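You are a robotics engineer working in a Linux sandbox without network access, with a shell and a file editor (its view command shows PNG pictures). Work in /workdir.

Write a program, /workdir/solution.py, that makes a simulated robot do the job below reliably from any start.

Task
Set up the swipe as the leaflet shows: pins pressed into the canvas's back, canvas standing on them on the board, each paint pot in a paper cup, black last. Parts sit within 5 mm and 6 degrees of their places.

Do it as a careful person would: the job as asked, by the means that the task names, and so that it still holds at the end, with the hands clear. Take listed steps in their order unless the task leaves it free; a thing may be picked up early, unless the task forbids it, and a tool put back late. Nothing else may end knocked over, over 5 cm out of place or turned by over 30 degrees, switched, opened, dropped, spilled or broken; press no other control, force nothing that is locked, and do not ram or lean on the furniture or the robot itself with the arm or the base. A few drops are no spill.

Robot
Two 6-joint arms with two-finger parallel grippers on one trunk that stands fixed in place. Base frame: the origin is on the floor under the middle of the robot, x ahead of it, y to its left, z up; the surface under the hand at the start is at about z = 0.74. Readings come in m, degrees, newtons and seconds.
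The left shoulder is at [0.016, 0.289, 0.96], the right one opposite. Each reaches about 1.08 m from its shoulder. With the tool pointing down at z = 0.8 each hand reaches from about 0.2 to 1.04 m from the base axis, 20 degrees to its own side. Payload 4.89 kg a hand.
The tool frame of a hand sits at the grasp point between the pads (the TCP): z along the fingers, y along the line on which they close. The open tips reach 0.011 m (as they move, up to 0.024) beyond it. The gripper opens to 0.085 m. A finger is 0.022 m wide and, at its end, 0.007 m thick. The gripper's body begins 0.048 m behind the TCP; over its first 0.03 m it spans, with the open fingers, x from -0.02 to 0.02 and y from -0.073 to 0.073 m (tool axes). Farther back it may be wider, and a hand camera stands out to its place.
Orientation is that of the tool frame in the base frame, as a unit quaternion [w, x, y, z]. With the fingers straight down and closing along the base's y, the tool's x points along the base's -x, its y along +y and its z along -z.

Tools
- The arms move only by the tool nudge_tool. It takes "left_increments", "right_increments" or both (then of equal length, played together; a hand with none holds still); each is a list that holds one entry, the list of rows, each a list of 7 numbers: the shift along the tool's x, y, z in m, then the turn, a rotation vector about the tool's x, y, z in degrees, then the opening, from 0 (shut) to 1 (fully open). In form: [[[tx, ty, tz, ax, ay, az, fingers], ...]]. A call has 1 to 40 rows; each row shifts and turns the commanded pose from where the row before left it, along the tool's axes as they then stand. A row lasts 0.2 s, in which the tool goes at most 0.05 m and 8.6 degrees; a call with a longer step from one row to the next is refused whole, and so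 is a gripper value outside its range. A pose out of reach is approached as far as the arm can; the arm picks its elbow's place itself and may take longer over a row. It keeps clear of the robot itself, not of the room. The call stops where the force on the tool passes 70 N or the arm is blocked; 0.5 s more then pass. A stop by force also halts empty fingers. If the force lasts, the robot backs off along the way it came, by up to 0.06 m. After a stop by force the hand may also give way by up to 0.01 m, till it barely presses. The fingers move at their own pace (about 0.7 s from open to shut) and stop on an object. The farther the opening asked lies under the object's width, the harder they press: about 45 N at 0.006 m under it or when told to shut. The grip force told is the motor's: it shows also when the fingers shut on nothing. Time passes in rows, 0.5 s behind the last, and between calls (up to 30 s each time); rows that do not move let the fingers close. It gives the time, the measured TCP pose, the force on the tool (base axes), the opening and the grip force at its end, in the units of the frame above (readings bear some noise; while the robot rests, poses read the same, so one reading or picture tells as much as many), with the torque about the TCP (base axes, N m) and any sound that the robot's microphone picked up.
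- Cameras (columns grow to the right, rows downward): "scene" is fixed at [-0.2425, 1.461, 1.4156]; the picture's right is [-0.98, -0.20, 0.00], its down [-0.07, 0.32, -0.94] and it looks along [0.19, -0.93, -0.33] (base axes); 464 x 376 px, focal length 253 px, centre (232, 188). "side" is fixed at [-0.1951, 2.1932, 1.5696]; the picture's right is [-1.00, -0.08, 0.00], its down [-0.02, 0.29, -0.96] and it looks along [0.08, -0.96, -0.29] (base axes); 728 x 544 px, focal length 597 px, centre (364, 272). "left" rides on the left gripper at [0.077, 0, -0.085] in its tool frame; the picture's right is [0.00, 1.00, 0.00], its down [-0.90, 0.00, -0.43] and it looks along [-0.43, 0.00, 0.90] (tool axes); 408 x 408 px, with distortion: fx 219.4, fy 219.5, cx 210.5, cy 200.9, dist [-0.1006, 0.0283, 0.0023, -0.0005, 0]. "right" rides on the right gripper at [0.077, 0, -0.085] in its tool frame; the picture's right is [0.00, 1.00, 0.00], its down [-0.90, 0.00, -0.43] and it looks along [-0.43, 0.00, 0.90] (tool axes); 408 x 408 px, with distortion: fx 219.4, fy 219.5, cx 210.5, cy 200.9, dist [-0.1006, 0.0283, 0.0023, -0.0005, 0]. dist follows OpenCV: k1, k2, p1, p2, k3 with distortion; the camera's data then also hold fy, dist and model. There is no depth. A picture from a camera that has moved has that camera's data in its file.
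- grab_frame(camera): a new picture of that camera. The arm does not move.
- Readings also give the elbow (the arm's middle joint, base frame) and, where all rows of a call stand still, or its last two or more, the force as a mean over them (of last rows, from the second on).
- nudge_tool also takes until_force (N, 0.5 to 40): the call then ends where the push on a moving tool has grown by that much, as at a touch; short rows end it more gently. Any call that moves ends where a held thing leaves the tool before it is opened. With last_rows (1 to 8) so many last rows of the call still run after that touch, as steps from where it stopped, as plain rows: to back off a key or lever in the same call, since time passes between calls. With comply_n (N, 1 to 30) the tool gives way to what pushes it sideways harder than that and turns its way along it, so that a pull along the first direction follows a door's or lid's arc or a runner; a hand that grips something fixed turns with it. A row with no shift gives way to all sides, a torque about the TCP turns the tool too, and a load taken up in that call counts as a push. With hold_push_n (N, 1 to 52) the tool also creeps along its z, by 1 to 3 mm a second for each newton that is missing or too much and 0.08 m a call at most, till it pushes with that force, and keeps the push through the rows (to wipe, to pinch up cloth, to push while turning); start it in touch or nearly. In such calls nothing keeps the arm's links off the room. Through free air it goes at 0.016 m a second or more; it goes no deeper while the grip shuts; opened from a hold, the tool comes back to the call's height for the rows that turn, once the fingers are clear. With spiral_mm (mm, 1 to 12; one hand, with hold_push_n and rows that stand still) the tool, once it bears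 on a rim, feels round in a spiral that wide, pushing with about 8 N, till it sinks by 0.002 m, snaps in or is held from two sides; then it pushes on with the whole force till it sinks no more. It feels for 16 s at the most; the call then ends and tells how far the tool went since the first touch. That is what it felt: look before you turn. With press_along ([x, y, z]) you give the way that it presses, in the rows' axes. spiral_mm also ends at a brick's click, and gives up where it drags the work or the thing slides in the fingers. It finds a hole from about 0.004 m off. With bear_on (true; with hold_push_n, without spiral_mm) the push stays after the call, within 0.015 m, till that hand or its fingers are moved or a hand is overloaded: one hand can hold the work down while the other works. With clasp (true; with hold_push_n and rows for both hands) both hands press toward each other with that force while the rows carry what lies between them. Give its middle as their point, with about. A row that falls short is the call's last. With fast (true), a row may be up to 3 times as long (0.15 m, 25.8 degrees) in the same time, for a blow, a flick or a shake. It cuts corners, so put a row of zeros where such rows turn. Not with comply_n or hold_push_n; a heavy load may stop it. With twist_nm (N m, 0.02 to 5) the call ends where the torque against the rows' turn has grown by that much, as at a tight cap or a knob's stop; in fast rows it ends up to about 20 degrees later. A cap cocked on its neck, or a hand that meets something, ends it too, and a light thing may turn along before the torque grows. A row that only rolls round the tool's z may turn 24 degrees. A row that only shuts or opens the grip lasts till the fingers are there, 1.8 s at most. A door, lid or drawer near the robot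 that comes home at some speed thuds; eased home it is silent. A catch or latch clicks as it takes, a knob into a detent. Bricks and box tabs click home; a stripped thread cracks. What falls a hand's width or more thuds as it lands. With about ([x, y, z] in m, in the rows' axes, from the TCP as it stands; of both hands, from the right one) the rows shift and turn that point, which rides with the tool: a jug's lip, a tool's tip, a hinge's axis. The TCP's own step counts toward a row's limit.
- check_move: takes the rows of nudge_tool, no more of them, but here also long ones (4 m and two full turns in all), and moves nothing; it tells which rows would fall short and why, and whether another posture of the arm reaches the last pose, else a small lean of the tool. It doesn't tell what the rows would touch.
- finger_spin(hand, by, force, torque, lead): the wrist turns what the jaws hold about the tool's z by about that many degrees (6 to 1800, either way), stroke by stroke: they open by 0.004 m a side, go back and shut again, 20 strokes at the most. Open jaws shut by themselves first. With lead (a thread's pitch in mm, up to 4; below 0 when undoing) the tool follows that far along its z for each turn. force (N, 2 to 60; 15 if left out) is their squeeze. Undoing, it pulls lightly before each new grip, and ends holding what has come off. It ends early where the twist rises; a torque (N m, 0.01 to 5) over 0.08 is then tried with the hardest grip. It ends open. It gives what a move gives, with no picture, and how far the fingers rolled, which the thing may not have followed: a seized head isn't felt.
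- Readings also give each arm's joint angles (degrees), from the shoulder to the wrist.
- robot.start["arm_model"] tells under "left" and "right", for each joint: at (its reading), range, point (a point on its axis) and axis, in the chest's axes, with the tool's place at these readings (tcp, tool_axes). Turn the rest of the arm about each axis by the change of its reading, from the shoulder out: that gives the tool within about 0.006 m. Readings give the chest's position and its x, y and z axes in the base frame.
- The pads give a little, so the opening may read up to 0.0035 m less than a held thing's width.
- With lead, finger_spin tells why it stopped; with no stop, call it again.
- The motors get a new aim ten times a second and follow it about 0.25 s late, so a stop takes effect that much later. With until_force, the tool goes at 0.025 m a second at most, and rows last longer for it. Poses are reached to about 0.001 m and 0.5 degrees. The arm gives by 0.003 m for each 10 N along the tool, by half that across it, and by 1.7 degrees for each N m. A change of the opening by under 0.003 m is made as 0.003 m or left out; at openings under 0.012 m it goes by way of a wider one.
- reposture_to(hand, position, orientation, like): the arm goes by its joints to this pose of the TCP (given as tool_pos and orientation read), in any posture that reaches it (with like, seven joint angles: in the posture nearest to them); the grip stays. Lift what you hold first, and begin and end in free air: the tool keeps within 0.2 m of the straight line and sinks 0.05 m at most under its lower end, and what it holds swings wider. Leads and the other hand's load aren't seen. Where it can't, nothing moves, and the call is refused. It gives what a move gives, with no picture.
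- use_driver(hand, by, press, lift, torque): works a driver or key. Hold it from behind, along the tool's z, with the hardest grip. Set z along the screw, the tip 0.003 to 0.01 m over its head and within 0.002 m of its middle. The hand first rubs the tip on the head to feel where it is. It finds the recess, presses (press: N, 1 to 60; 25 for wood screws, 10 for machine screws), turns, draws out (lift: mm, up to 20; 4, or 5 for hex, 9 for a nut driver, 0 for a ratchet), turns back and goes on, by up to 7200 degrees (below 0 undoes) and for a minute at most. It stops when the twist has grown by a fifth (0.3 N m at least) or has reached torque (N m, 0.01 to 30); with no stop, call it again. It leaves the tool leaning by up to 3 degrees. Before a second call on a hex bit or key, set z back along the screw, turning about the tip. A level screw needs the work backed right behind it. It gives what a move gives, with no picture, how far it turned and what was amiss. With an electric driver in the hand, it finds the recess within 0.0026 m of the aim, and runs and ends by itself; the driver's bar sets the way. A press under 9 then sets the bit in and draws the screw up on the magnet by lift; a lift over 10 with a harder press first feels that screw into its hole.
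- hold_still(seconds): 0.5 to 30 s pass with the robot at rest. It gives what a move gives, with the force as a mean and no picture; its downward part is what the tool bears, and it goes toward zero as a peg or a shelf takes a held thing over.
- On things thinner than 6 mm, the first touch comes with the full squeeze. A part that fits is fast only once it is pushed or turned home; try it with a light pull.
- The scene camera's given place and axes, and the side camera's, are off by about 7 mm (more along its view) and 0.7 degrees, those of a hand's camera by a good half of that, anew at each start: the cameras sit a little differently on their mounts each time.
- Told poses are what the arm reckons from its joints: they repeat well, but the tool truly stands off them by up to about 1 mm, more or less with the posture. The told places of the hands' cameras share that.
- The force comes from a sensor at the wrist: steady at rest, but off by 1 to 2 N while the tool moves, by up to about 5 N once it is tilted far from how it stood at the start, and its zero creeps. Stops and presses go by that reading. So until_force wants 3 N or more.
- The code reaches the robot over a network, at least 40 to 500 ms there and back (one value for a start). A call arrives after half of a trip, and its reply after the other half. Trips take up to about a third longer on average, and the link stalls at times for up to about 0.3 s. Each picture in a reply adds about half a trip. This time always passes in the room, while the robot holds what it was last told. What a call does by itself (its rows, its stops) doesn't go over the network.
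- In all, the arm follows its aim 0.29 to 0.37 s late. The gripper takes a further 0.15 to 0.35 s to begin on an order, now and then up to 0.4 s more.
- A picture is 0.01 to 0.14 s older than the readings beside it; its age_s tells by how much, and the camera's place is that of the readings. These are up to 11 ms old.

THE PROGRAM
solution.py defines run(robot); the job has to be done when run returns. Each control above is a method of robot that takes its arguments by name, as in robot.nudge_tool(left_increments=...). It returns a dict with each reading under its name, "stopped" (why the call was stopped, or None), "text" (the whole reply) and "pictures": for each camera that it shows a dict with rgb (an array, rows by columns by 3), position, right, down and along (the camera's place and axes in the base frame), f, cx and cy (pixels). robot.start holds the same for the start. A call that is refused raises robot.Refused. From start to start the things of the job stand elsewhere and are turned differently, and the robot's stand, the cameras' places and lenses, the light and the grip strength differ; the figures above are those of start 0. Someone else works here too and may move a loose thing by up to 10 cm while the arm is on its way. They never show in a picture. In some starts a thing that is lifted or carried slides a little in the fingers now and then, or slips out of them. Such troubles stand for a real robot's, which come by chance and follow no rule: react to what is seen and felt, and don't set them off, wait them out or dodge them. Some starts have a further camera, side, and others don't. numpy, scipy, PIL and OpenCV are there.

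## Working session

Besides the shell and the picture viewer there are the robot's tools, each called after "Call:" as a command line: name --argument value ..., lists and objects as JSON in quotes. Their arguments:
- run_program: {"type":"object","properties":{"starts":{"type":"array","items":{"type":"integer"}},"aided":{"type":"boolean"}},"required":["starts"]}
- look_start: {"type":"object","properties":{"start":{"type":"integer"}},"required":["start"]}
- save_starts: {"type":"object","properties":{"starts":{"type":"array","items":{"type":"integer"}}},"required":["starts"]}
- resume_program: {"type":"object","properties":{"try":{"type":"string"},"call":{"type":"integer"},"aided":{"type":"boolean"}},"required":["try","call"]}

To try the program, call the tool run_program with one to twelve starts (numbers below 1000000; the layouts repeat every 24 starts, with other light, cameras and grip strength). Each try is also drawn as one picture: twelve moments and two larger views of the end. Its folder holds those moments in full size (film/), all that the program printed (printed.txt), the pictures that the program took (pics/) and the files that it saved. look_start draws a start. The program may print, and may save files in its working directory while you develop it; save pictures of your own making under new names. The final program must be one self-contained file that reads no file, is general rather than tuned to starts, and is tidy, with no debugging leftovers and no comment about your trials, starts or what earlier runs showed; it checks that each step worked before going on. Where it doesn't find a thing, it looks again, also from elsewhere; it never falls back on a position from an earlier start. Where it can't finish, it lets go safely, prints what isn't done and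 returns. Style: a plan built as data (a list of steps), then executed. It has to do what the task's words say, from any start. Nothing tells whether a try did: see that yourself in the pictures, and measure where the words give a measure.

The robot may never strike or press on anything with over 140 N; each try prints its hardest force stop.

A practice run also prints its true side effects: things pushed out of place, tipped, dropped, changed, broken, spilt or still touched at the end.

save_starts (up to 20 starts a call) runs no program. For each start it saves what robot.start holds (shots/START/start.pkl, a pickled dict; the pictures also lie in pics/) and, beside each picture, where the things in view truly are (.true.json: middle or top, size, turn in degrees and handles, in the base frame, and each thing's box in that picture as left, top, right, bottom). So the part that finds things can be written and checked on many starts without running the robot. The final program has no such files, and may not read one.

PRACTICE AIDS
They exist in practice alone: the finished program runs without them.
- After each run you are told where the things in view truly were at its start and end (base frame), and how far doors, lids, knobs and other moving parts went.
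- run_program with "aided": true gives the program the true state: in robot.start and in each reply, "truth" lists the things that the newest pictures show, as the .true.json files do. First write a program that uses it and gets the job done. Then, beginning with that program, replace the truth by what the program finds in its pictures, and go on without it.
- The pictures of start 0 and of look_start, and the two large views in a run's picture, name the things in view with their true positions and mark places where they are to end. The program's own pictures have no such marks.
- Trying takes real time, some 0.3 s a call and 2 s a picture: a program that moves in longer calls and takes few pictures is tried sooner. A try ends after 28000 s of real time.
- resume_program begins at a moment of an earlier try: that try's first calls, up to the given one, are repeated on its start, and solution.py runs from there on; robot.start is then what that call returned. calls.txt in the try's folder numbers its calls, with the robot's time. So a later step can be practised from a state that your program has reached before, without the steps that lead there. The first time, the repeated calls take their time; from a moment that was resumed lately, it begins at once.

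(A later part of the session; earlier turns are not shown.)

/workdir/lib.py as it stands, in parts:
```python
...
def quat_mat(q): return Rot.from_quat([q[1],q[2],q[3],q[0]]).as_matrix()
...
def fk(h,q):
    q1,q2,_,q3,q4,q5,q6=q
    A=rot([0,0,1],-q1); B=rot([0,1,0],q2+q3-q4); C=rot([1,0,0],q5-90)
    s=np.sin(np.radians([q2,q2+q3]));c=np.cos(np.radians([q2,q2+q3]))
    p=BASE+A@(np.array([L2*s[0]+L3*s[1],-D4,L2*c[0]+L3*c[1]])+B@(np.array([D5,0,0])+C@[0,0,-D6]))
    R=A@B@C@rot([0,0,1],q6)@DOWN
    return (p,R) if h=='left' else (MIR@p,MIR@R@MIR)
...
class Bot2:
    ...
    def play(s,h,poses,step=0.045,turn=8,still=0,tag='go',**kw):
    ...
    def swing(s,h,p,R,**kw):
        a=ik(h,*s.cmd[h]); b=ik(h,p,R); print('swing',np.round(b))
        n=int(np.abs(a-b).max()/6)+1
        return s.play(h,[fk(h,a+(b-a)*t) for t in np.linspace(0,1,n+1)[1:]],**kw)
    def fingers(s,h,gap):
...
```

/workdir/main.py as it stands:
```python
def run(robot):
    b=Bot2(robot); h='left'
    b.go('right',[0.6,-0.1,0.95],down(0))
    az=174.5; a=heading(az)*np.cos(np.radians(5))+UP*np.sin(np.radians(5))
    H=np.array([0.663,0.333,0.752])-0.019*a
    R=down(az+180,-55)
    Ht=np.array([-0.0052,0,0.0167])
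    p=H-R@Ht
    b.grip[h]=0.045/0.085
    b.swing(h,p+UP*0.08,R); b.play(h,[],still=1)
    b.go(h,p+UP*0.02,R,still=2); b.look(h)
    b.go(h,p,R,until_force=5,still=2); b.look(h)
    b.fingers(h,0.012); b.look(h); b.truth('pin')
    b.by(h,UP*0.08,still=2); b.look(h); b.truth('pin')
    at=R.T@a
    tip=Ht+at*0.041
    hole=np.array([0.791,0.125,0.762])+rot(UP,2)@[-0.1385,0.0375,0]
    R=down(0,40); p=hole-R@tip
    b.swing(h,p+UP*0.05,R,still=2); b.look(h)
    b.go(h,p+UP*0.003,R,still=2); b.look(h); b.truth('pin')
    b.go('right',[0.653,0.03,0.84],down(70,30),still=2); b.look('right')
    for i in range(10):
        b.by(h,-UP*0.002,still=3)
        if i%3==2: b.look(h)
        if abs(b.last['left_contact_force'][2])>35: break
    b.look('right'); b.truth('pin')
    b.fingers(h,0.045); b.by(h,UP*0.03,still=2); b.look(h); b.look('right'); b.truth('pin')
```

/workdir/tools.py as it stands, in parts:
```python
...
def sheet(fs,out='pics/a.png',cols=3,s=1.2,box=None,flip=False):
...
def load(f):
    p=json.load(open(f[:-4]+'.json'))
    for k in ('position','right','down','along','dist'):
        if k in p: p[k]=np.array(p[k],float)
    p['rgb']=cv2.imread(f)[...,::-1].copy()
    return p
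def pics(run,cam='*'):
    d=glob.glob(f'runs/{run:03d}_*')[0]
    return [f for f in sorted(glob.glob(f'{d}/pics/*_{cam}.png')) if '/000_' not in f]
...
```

View /workdir/runs/006_start0/film.png

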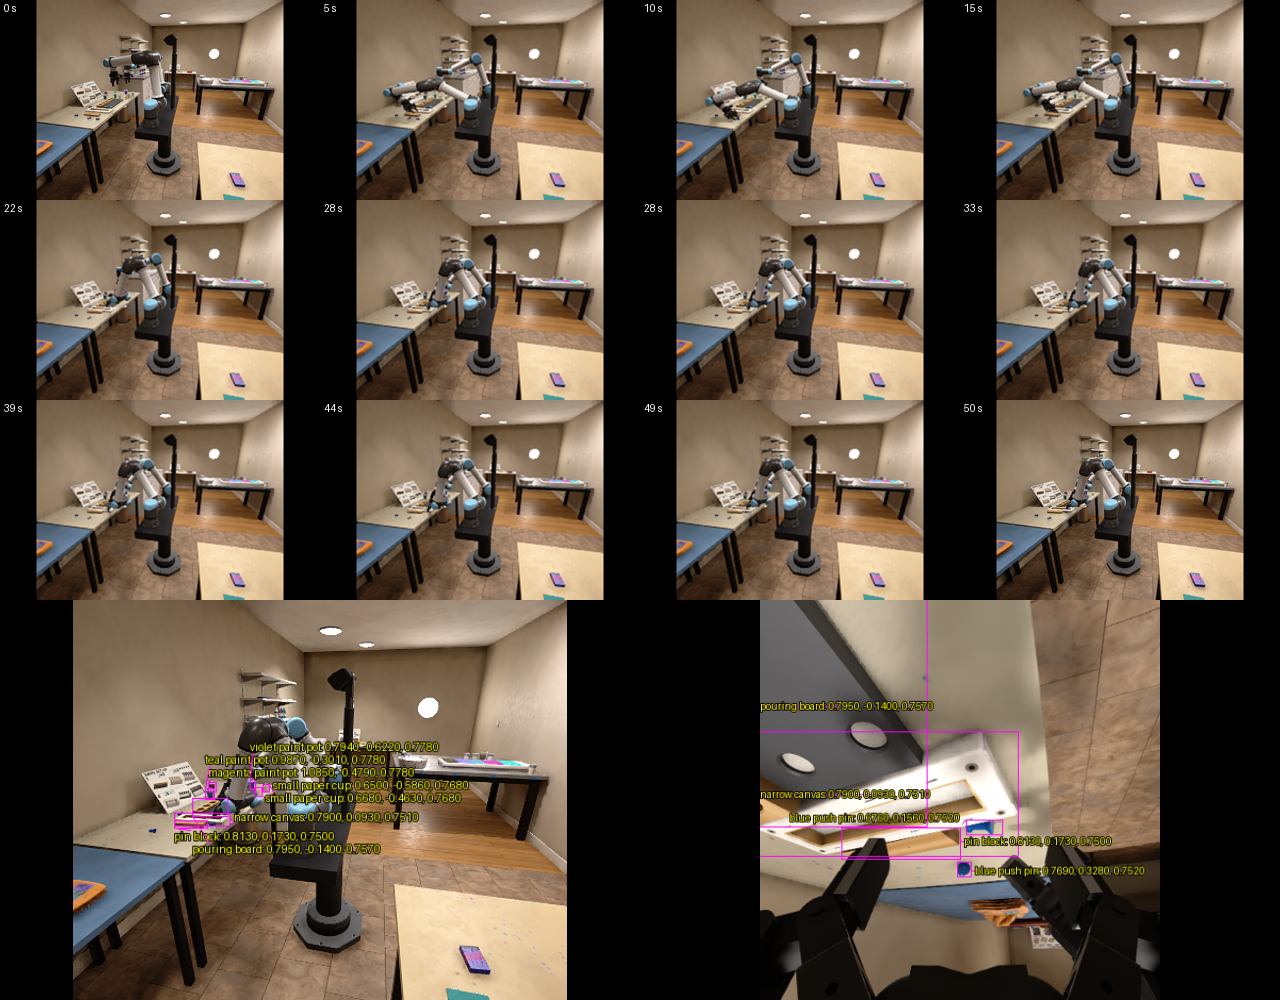

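```bash
cd /workdir; python3 - <<'E'
s=open('lib.py').read()
s=s.replace("return s.play(h,[fk(h,a+(b-a)*t) for t in np.linspace(0,1,n+1)[1:]],**kw)","p0=s.cmd[h][0]; return s.play(h,[(p0+(p-p0)*t,fk(h,a+(b-a)*t)[1]) for t in np.linspace(0,1,n+1)[1:]],**kw)")
open('lib.py','w').write(s)
E
cat lib.py main.py > solution.py; python3 -c "
from lib import *
a=np.array([-2,65,0,37,47,96,-4.]);b=np.array([16,30,0,121,190,100,13.])
print([round(fk('left',a+(b-a)*t)[0][2],3) for t in np.linspace(0,1,6)])"
```

```text
[np.float64(0.838), np.float64(0.787), np.float64(0.763), np.float64(0.77), np.float64(0.804), np.float64(0.863)]
```

Call:
run_program --starts '[0]' --aided true

```text
start 0: the program ran to its end; ended at 51 s after 40 calls; force stops 0; side effects: pour pin on the floor; picture: runs/007_start0/film.png
truly, at the start (base frame, m): narrow canvas middle [0.791, 0.125, 0.751], turned 2.0 degrees; small paper cup middle [0.671, -0.373, 0.768], turned 30.0 degrees; green paint pot middle [0.867, -0.389, 0.778], turned 8.0 degrees; small paper cup middle [0.668, -0.463, 0.768], turned -8.0 degrees; magenta paint pot middle [1.085, -0.479, 0.778], turned 164.0 degrees; small paper cup middle [0.65, -0.586, 0.768], turned -18.0 degrees; teal paint pot middle [0.987, -0.301, 0.778], turned 106.0 degrees; small paper cup middle [0.774, -0.378, 0.768], turned 24.0 degrees; violet paint pot middle [0.794, -0.622, 0.778], turned -32.0 degrees; small paper cup middle [0.806, -0.474, 0.768], turned -16.0 degrees; black paint pot middle [0.914, -0.474, 0.778], turned -4.0 degrees; blue push pin middle [0.769, 0.328, 0.752], turned 136.0 degrees; blue push pin middle [0.663, 0.333, 0.752], turned 69.0 degrees; blue push pin middle [0.951, 0.306, 0.752],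 turned 69.0 degrees; blue push pin middle [0.979, 0.052, 0.752], turned -167.0 degrees; pouring board middle [0.796, -0.14, 0.757], turned -90.0 degrees
truly, at the end (base frame, m): narrow canvas middle [0.792, 0.124, 0.751], turned 2.0 degrees; green paint pot middle [0.867, -0.389, 0.778], turned 8.0 degrees; small paper cup middle [0.668, -0.463, 0.768], turned -8.0 degrees; magenta paint pot middle [1.085, -0.479, 0.778], turned 164.0 degrees; small paper cup middle [0.65, -0.586, 0.768], turned -18.0 degrees; teal paint pot middle [0.987, -0.301, 0.778], turned 106.0 degrees; violet paint pot middle [0.794, -0.622, 0.778], turned -32.0 degrees; black paint pot middle [0.914, -0.474, 0.778], turned -4.0 degrees; blue push pin middle [0.769, 0.328, 0.752], turned 136.0 degrees; blue push pin middle [0.433, 0.147, 0.012], turned -64.0 degrees; blue push pin middle [0.951, 0.306, 0.752], turned 69.0 degrees; blue push pin middle [0.979, 0.052, 0.752], turned -167.0 degrees; pin block middle [0.797, 0.25, 0.75], turned -90.0 degrees; pouring board middle [0.796, -0.14, 0.757], turned -90.0 degrees
gap 0.0195 44.7  
    blue push pin [0.769, 0.328, 0.752] 136.0 95
    blue push pin [0.653, 0.158, 0.786] 165.0 2
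    blue push pin [0.951, 0.306, 0.752] 69.0 95
    blue push pin [0.979, 0.052, 0.752] -167.0 95
    pin block [0.797, 0.25, 0.75] -90.0 0
28.0 go right [0.6527, 0.0296, 0.8406] err [-0.3 -0.4  0.6] [-0.2 -0.1  0.1] F [0.4, -0.2, 1.0] T [-0.03, 0.1, 0.01] gap 0.0853 0.0  
30.0 go left [0.6368, 0.1574, 0.8134] err [ 0.2 -0.2 -0.1] [0.2 0.2 0.2] F [-0.9, -2.0, 0.3] T [0.19, -0.05, 0.2] gap 0.0195 44.5  
31.7 go left [0.6368, 0.1573, 0.813] err [ 0.2 -0.3  1.5] [0.2 0.  0.2] F [-1.3, -1.7, 3.3] T [0.19, -0.08, 0.18] gap 0.0195 44.8  
33.3 go left [0.6367, 0.1573, 0.813] err [ 0.1 -0.3  3.5] [ 0.2 -0.1  0.2] F [-2.1, -1.1, 6.1] T [0.19, -0.15, 0.18] gap 0.0195 44.8  
35.3 go left [0.6366, 0.1572, 0.8129] err [ 0.  -0.4  5.4] [ 0.2 -0.2  0.2] F [-2.3, -0.9, 10.4] T [0.22, -0.16, 0.2] gap 0.0195 45.1  
36.9 go left [0.6364, 0.1574, 0.8128] err [-0.2  0.2  1.9] [ 0.  -0.4 -0. ] F [-2.6, -0.4, 14.8] T [0.19, -0.24, 0.16] gap 0.0195 44.6  
38.6 go left [0.6363, 0.1574, 0.8127] err [-0.3  0.2  3.8] [ 0.  -0.5 -0. ] F [-3.1, -0.5, 18.9] T [0.24, -0.32, 0.2] gap 0.0195 44.9  
40.5 go left [0.6362, 0.1573, 0.8126] err [-0.4  0.1  5.7] [-0.  -0.9  0.1] F [-3.5, 0.0, 23.0] T [0.22, -0.37, 0.17] gap 0.0195 45.1  
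42.2 go left [0.6361, 0.1575, 0.8125] err [-0.1  0.2  1.9] [-0.2 -0.3 -0.2] F [-3.0, -1.7, 27.0] T [0.16, -0.46, 0.18] gap 0.0195 44.8  
43.8 go left [0.6362, 0.1569, 0.812] err [ 0.  -0.4  3.4] [-0.1 -0.5 -0. ] F [-3.5, -0.6, 31.2] T [0.2, -0.59, 0.2] gap 0.0195 45.2  
45.8 go left [0.6366, 0.157, 0.8112] err [ 0.4 -0.3  4.6] [-0.2 -0.8 -0.1] F [-2.5, -1.2, 33.5] T [0.15, -0.62, 0.17] gap 0.0195 44.5  
    blue push pin [0.769, 0.328, 0.752] 136.0 95
    blue push pin [0.653, 0.158, 0.784] 165.0 3
    blue push pin [0.951, 0.306, 0.752] 69.0 95
    blue push pin [0.979, 0.052, 0.752] -167.0 95
    pin block [0.797, 0.25, 0.75] -90.0 0
48.8 fingers left [0.6363, 0.1571, 0.8113] err [-0.3  0.1  0.1] [0. 0. 0.] F [-0.6, -1.3, -0.5] T [0.12, -0.12, 0.16] gap 0.0451 0.1  
50.2 go left [0.6371, 0.158, 0.8256] err [  0.5   1.  -15.6] [0.1 2.1 0. ] F [-1.0, -1.7, -0.9] T [0.17, -0.17, 0.18] gap 0.0451 0.2  ['heard: thud']
    blue push pin [0.769, 0.328, 0.752] 136.0 95
    blue push pin [0.433, 0.147, 0.012] -64.0 95
    blue push pin [0.951, 0.306, 0.752] 69.0 95
    blue push pin [0.979, 0.052, 0.752] -167.0 95
    pin block [0.797, 0.25, 0.75] -90.0 0
```

```bash
cd /workdir; grep -v -E "0.769, 0.328|0.951, 0.306|0.979, 0.052|pin block" runs/007_start0/printed.txt | cut -c1-260 | tail -22;  python3 -c "
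from tools import *
sheet([f for f in pics(7) if 'side' not in f],cols=4,s=1.5,box=(80,100,340,340))
"
```

```text
    blue push pin [0.663, 0.334, 0.752] 69.0 94
15.4 go left [0.6923, 0.3301, 0.844] err [-0.2 -0.1 -0.2] [ 0.1  0.2 -0.1] F [-0.1, 0.2, -1.4] T [0.05, 0.13, -0.04] gap 0.0195 44.5  
    blue push pin [0.662, 0.334, 0.831] 74.0 93
swing [ 16.  30.   0. 121. 190. 100.  13.]
22.1 go left [0.6366, 0.1575, 0.8627] err [ 0.  -0.1  0.2] [0.2 0.2 0.2] F [-1.8, -1.0, -0.5] T [0.09, -0.2, 0.1] gap 0.0195 45.0  
24.1 go left [0.6366, 0.1575, 0.8152] err [ 0.  -0.1 -0.3] [0.2 0.2 0.2] F [-1.3, -1.9, -0.1] T [0.19, -0.13, 0.2] gap 0.0195 44.7  
    blue push pin [0.653, 0.158, 0.786] 165.0 2
28.0 go right [0.6527, 0.0296, 0.8406] err [-0.3 -0.4  0.6] [-0.2 -0.1  0.1] F [0.4, -0.2, 1.0] T [-0.03, 0.1, 0.01] gap 0.0853 0.0  
30.0 go left [0.6368, 0.1574, 0.8134] err [ 0.2 -0.2 -0.1] [0.2 0.2 0.2] F [-0.9, -2.0, 0.3] T [0.19, -0.05, 0.2] gap 0.0195 44.5  
31.7 go left [0.6368, 0.1573, 0.813] err [ 0.2 -0.3  1.5] [0.2 0.  0.2] F [-1.3, -1.7, 3.3] T [0.19, -0.08, 0.18] gap 0.0195 44.8  
33.3 go left [0.6367, 0.1573, 0.813] err [ 0.1 -0.3  3.5] [ 0.2 -0.1  0.2] F [-2.1, -1.1, 6.1] T [0.19, -0.15, 0.18] gap 0.0195 44.8  
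35.3 go left [0.6366, 0.1572, 0.8129] err [ 0.  -0.4  5.4] [ 0.2 -0.2  0.2] F [-2.3, -0.9, 10.4] T [0.22, -0.16, 0.2] gap 0.0195 45.1  
36.9 go left [0.6364, 0.1574, 0.8128] err [-0.2  0.2  1.9] [ 0.  -0.4 -0. ] F [-2.6, -0.4, 14.8] T [0.19, -0.24, 0.16] gap 0.0195 44.6  
38.6 go left [0.6363, 0.1574, 0.8127] err [-0.3  0.2  3.8] [ 0.  -0.5 -0. ] F [-3.1, -0.5, 18.9] T [0.24, -0.32, 0.2] gap 0.0195 44.9  
40.5 go left [0.6362, 0.1573, 0.8126] err [-0.4  0.1  5.7] [-0.  -0.9  0.1] F [-3.5, 0.0, 23.0] T [0.22, -0.37, 0.17] gap 0.0195 45.1  
42.2 go left [0.6361, 0.1575, 0.8125] err [-0.1  0.2  1.9] [-0.2 -0.3 -0.2] F [-3.0, -1.7, 27.0] T [0.16, -0.46, 0.18] gap 0.0195 44.8  
43.8 go left [0.6362, 0.1569, 0.812] err [ 0.  -0.4  3.4] [-0.1 -0.5 -0. ] F [-3.5, -0.6, 31.2] T [0.2, -0.59, 0.2] gap 0.0195 45.2  
45.8 go left [0.6366, 0.157, 0.8112] err [ 0.4 -0.3  4.6] [-0.2 -0.8 -0.1] F [-2.5, -1.2, 33.5] T [0.15, -0.62, 0.17] gap 0.0195 44.5  
    blue push pin [0.653, 0.158, 0.784] 165.0 3
48.8 fingers left [0.6363, 0.1571, 0.8113] err [-0.3  0.1  0.1] [0. 0. 0.] F [-0.6, -1.3, -0.5] T [0.12, -0.12, 0.16] gap 0.0451 0.1  
50.2 go left [0.6371, 0.158, 0.8256] err [  0.5   1.  -15.6] [0.1 2.1 0. ] F [-1.0, -1.7, -0.9] T [0.17, -0.17, 0.18] gap 0.0451 0.2  ['heard: thud']
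    blue push pin [0.433, 0.147, 0.012] -64.0 95
```

View /workdir/pics/a.png

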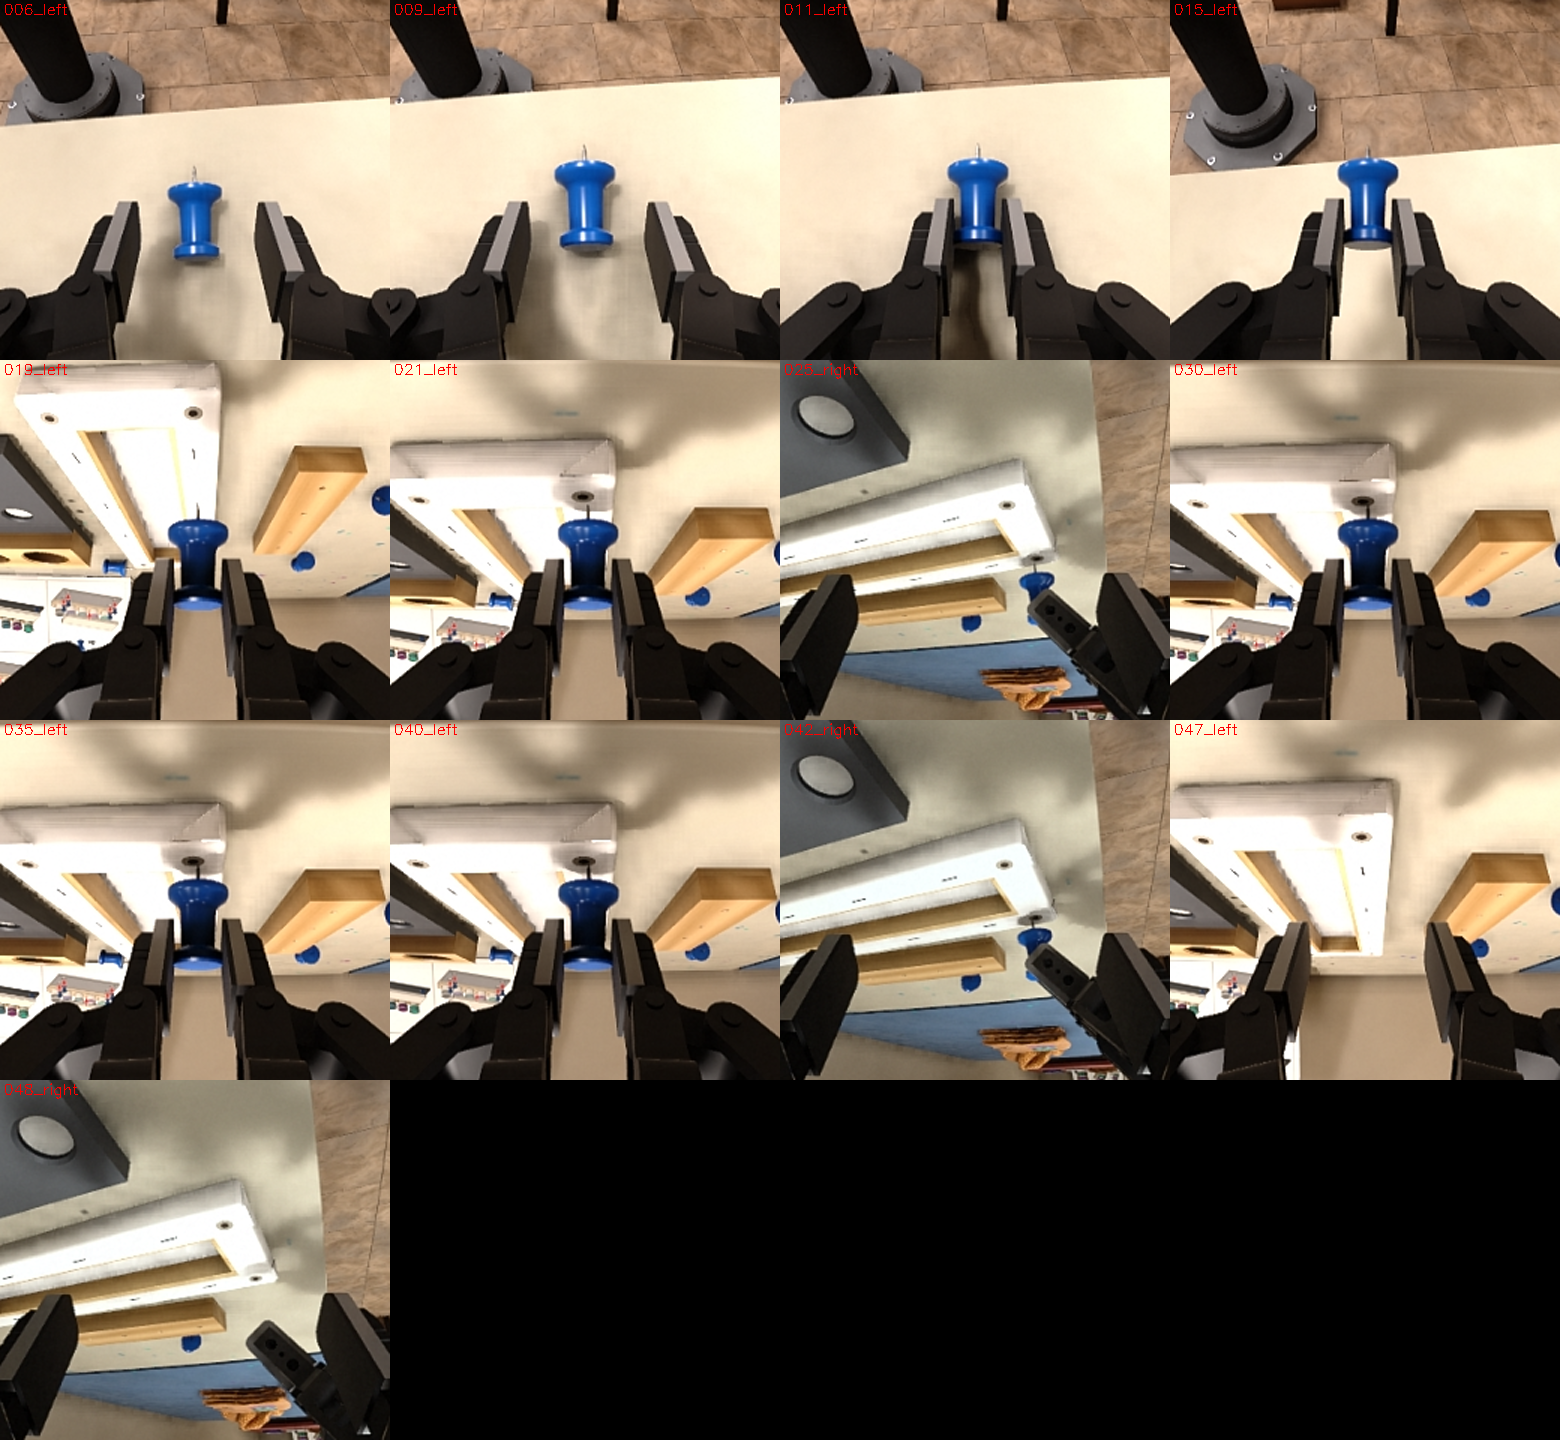

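```bash
cd /workdir; python3 -c "
from tools import *
for n in range(0,24,3):
    s=pickle.load(open(f'shots/{n}/start.pkl','rb'))
    for h in ('left','right'):
        p=s['pictures'][h];R=quat_mat(s[h+'_orientation'])
        print(n,h,np.round(R.T@(p['position']-s[h+'_tool_pos'])*1000,1),np.round(R.T@p['along'],4),np.round(R.T@p['right'],4),p['cx'],p['cy'],p['dist'][0])
"
python3 -c "
from tools import *
ims=[]
for n in range(1,13):
    ims.append(f'shots/{n}/pics/000_left.png')
sheet(ims,cols=4,s=1,box=(0,130,408,408),out='pics/a.png')
sheet([f.replace('left','right') for f in ims],cols=4,s=1,box=(0,130,408,408),out='pics/b.png')
cv2.imwrite('pics/a.png',np.vstack([cv2.imread('pics/a.png'),cv2.imread('pics/b.png')]))
"
```

```text
0 left [ 76.6  -1.1 -84.9] [-4.299e-01  9.000e-04  9.030e-01] [-5.0e-04  1.0e+00 -1.3e-03] 210.5 200.9 -0.1006
0 right [ 75.7   0.4 -85.2] [-0.4298  0.0016  0.9029] [ 8.0e-04  1.0e+00 -1.4e-03] 210.5 200.9 -0.1006
3 left [ 77.2  -0.5 -84.9] [-4.311e-01  2.000e-04  9.023e-01] [1.1e-03 1.0e+00 3.0e-04] 210.5 200.9 -0.1006
3 right [ 75.5  -0.4 -85.1] [-4.319e-01 -6.000e-04  9.019e-01] [0.e+00 1.e+00 6.e-04] 210.5 200.9 -0.1006
6 left [ 76.4  -1.  -84.7] [-4.305e-01 -3.000e-04  9.026e-01] [4.e-04 1.e+00 6.e-04] 210.5 200.9 -0.1006
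6 right [ 76.    0.8 -84.9] [-4.312e-01 -7.000e-04  9.023e-01] [3.e-04 1.e+00 1.e-03] 210.5 200.9 -0.1006
9 left [ 76.9  -0.7 -84.6] [-0.4327 -0.0013  0.9015] [-2.0e-04  1.0e+00  1.3e-03] 210.5 200.9 -0.1006
9 right [ 75.8   0.3 -85.1] [-4.317e-01 -9.000e-04  9.021e-01] [-6.e-04  1.e+00  8.e-04] 210.5 200.9 -0.1006
12 left [ 76.5   0.7 -84.7] [-0.4283 -0.0017  0.9036] [-4.0e-04  1.0e+00  1.6e-03] 210.5 200.9 -0.1006
12 right [ 77.9   0.2 -85. ] [-0.4276 -0.002   0.9039] [-7.0e-04  1.0e+00  1.8e-03] 210.5 200.9 -0.1006
15 left [ 77.6   0.4 -84.7] [-4.302e-01  4.000e-04  9.027e-01] [-2.e-04  1.e+00 -7.e-04] 210.5 200.9 -0.1006
15 right [ 77.1  -1.  -84.9] [-4.299e-01  6.000e-04  9.029e-01] [ 6.e-04  1.e+00 -3.e-04] 210.5 200.9 -0.1006
18 left [ 76.3  -0.  -84.5] [-4.293e-01 -2.000e-04  9.031e-01] [-7.e-04  1.e+00 -1.e-04] 210.5 200.9 -0.1006
18 right [ 77.1   0.8 -85. ] [-4.295e-01 -7.000e-04  9.031e-01] [0.e+00 1.e+00 8.e-04] 210.5 200.9 -0.1006
21 left [ 76.4  -0.7 -84.7] [-4.326e-01  7.000e-04  9.015e-01] [-3.e-04  1.e+00 -1.e-03] 210.5 200.9 -0.1006
21 right [ 76.3   0.7 -84.7] [-0.4318  0.0013  0.9019] [-4.0e-04  1.0e+00 -1.7e-03] 210.5 200.9 -0.1006
```

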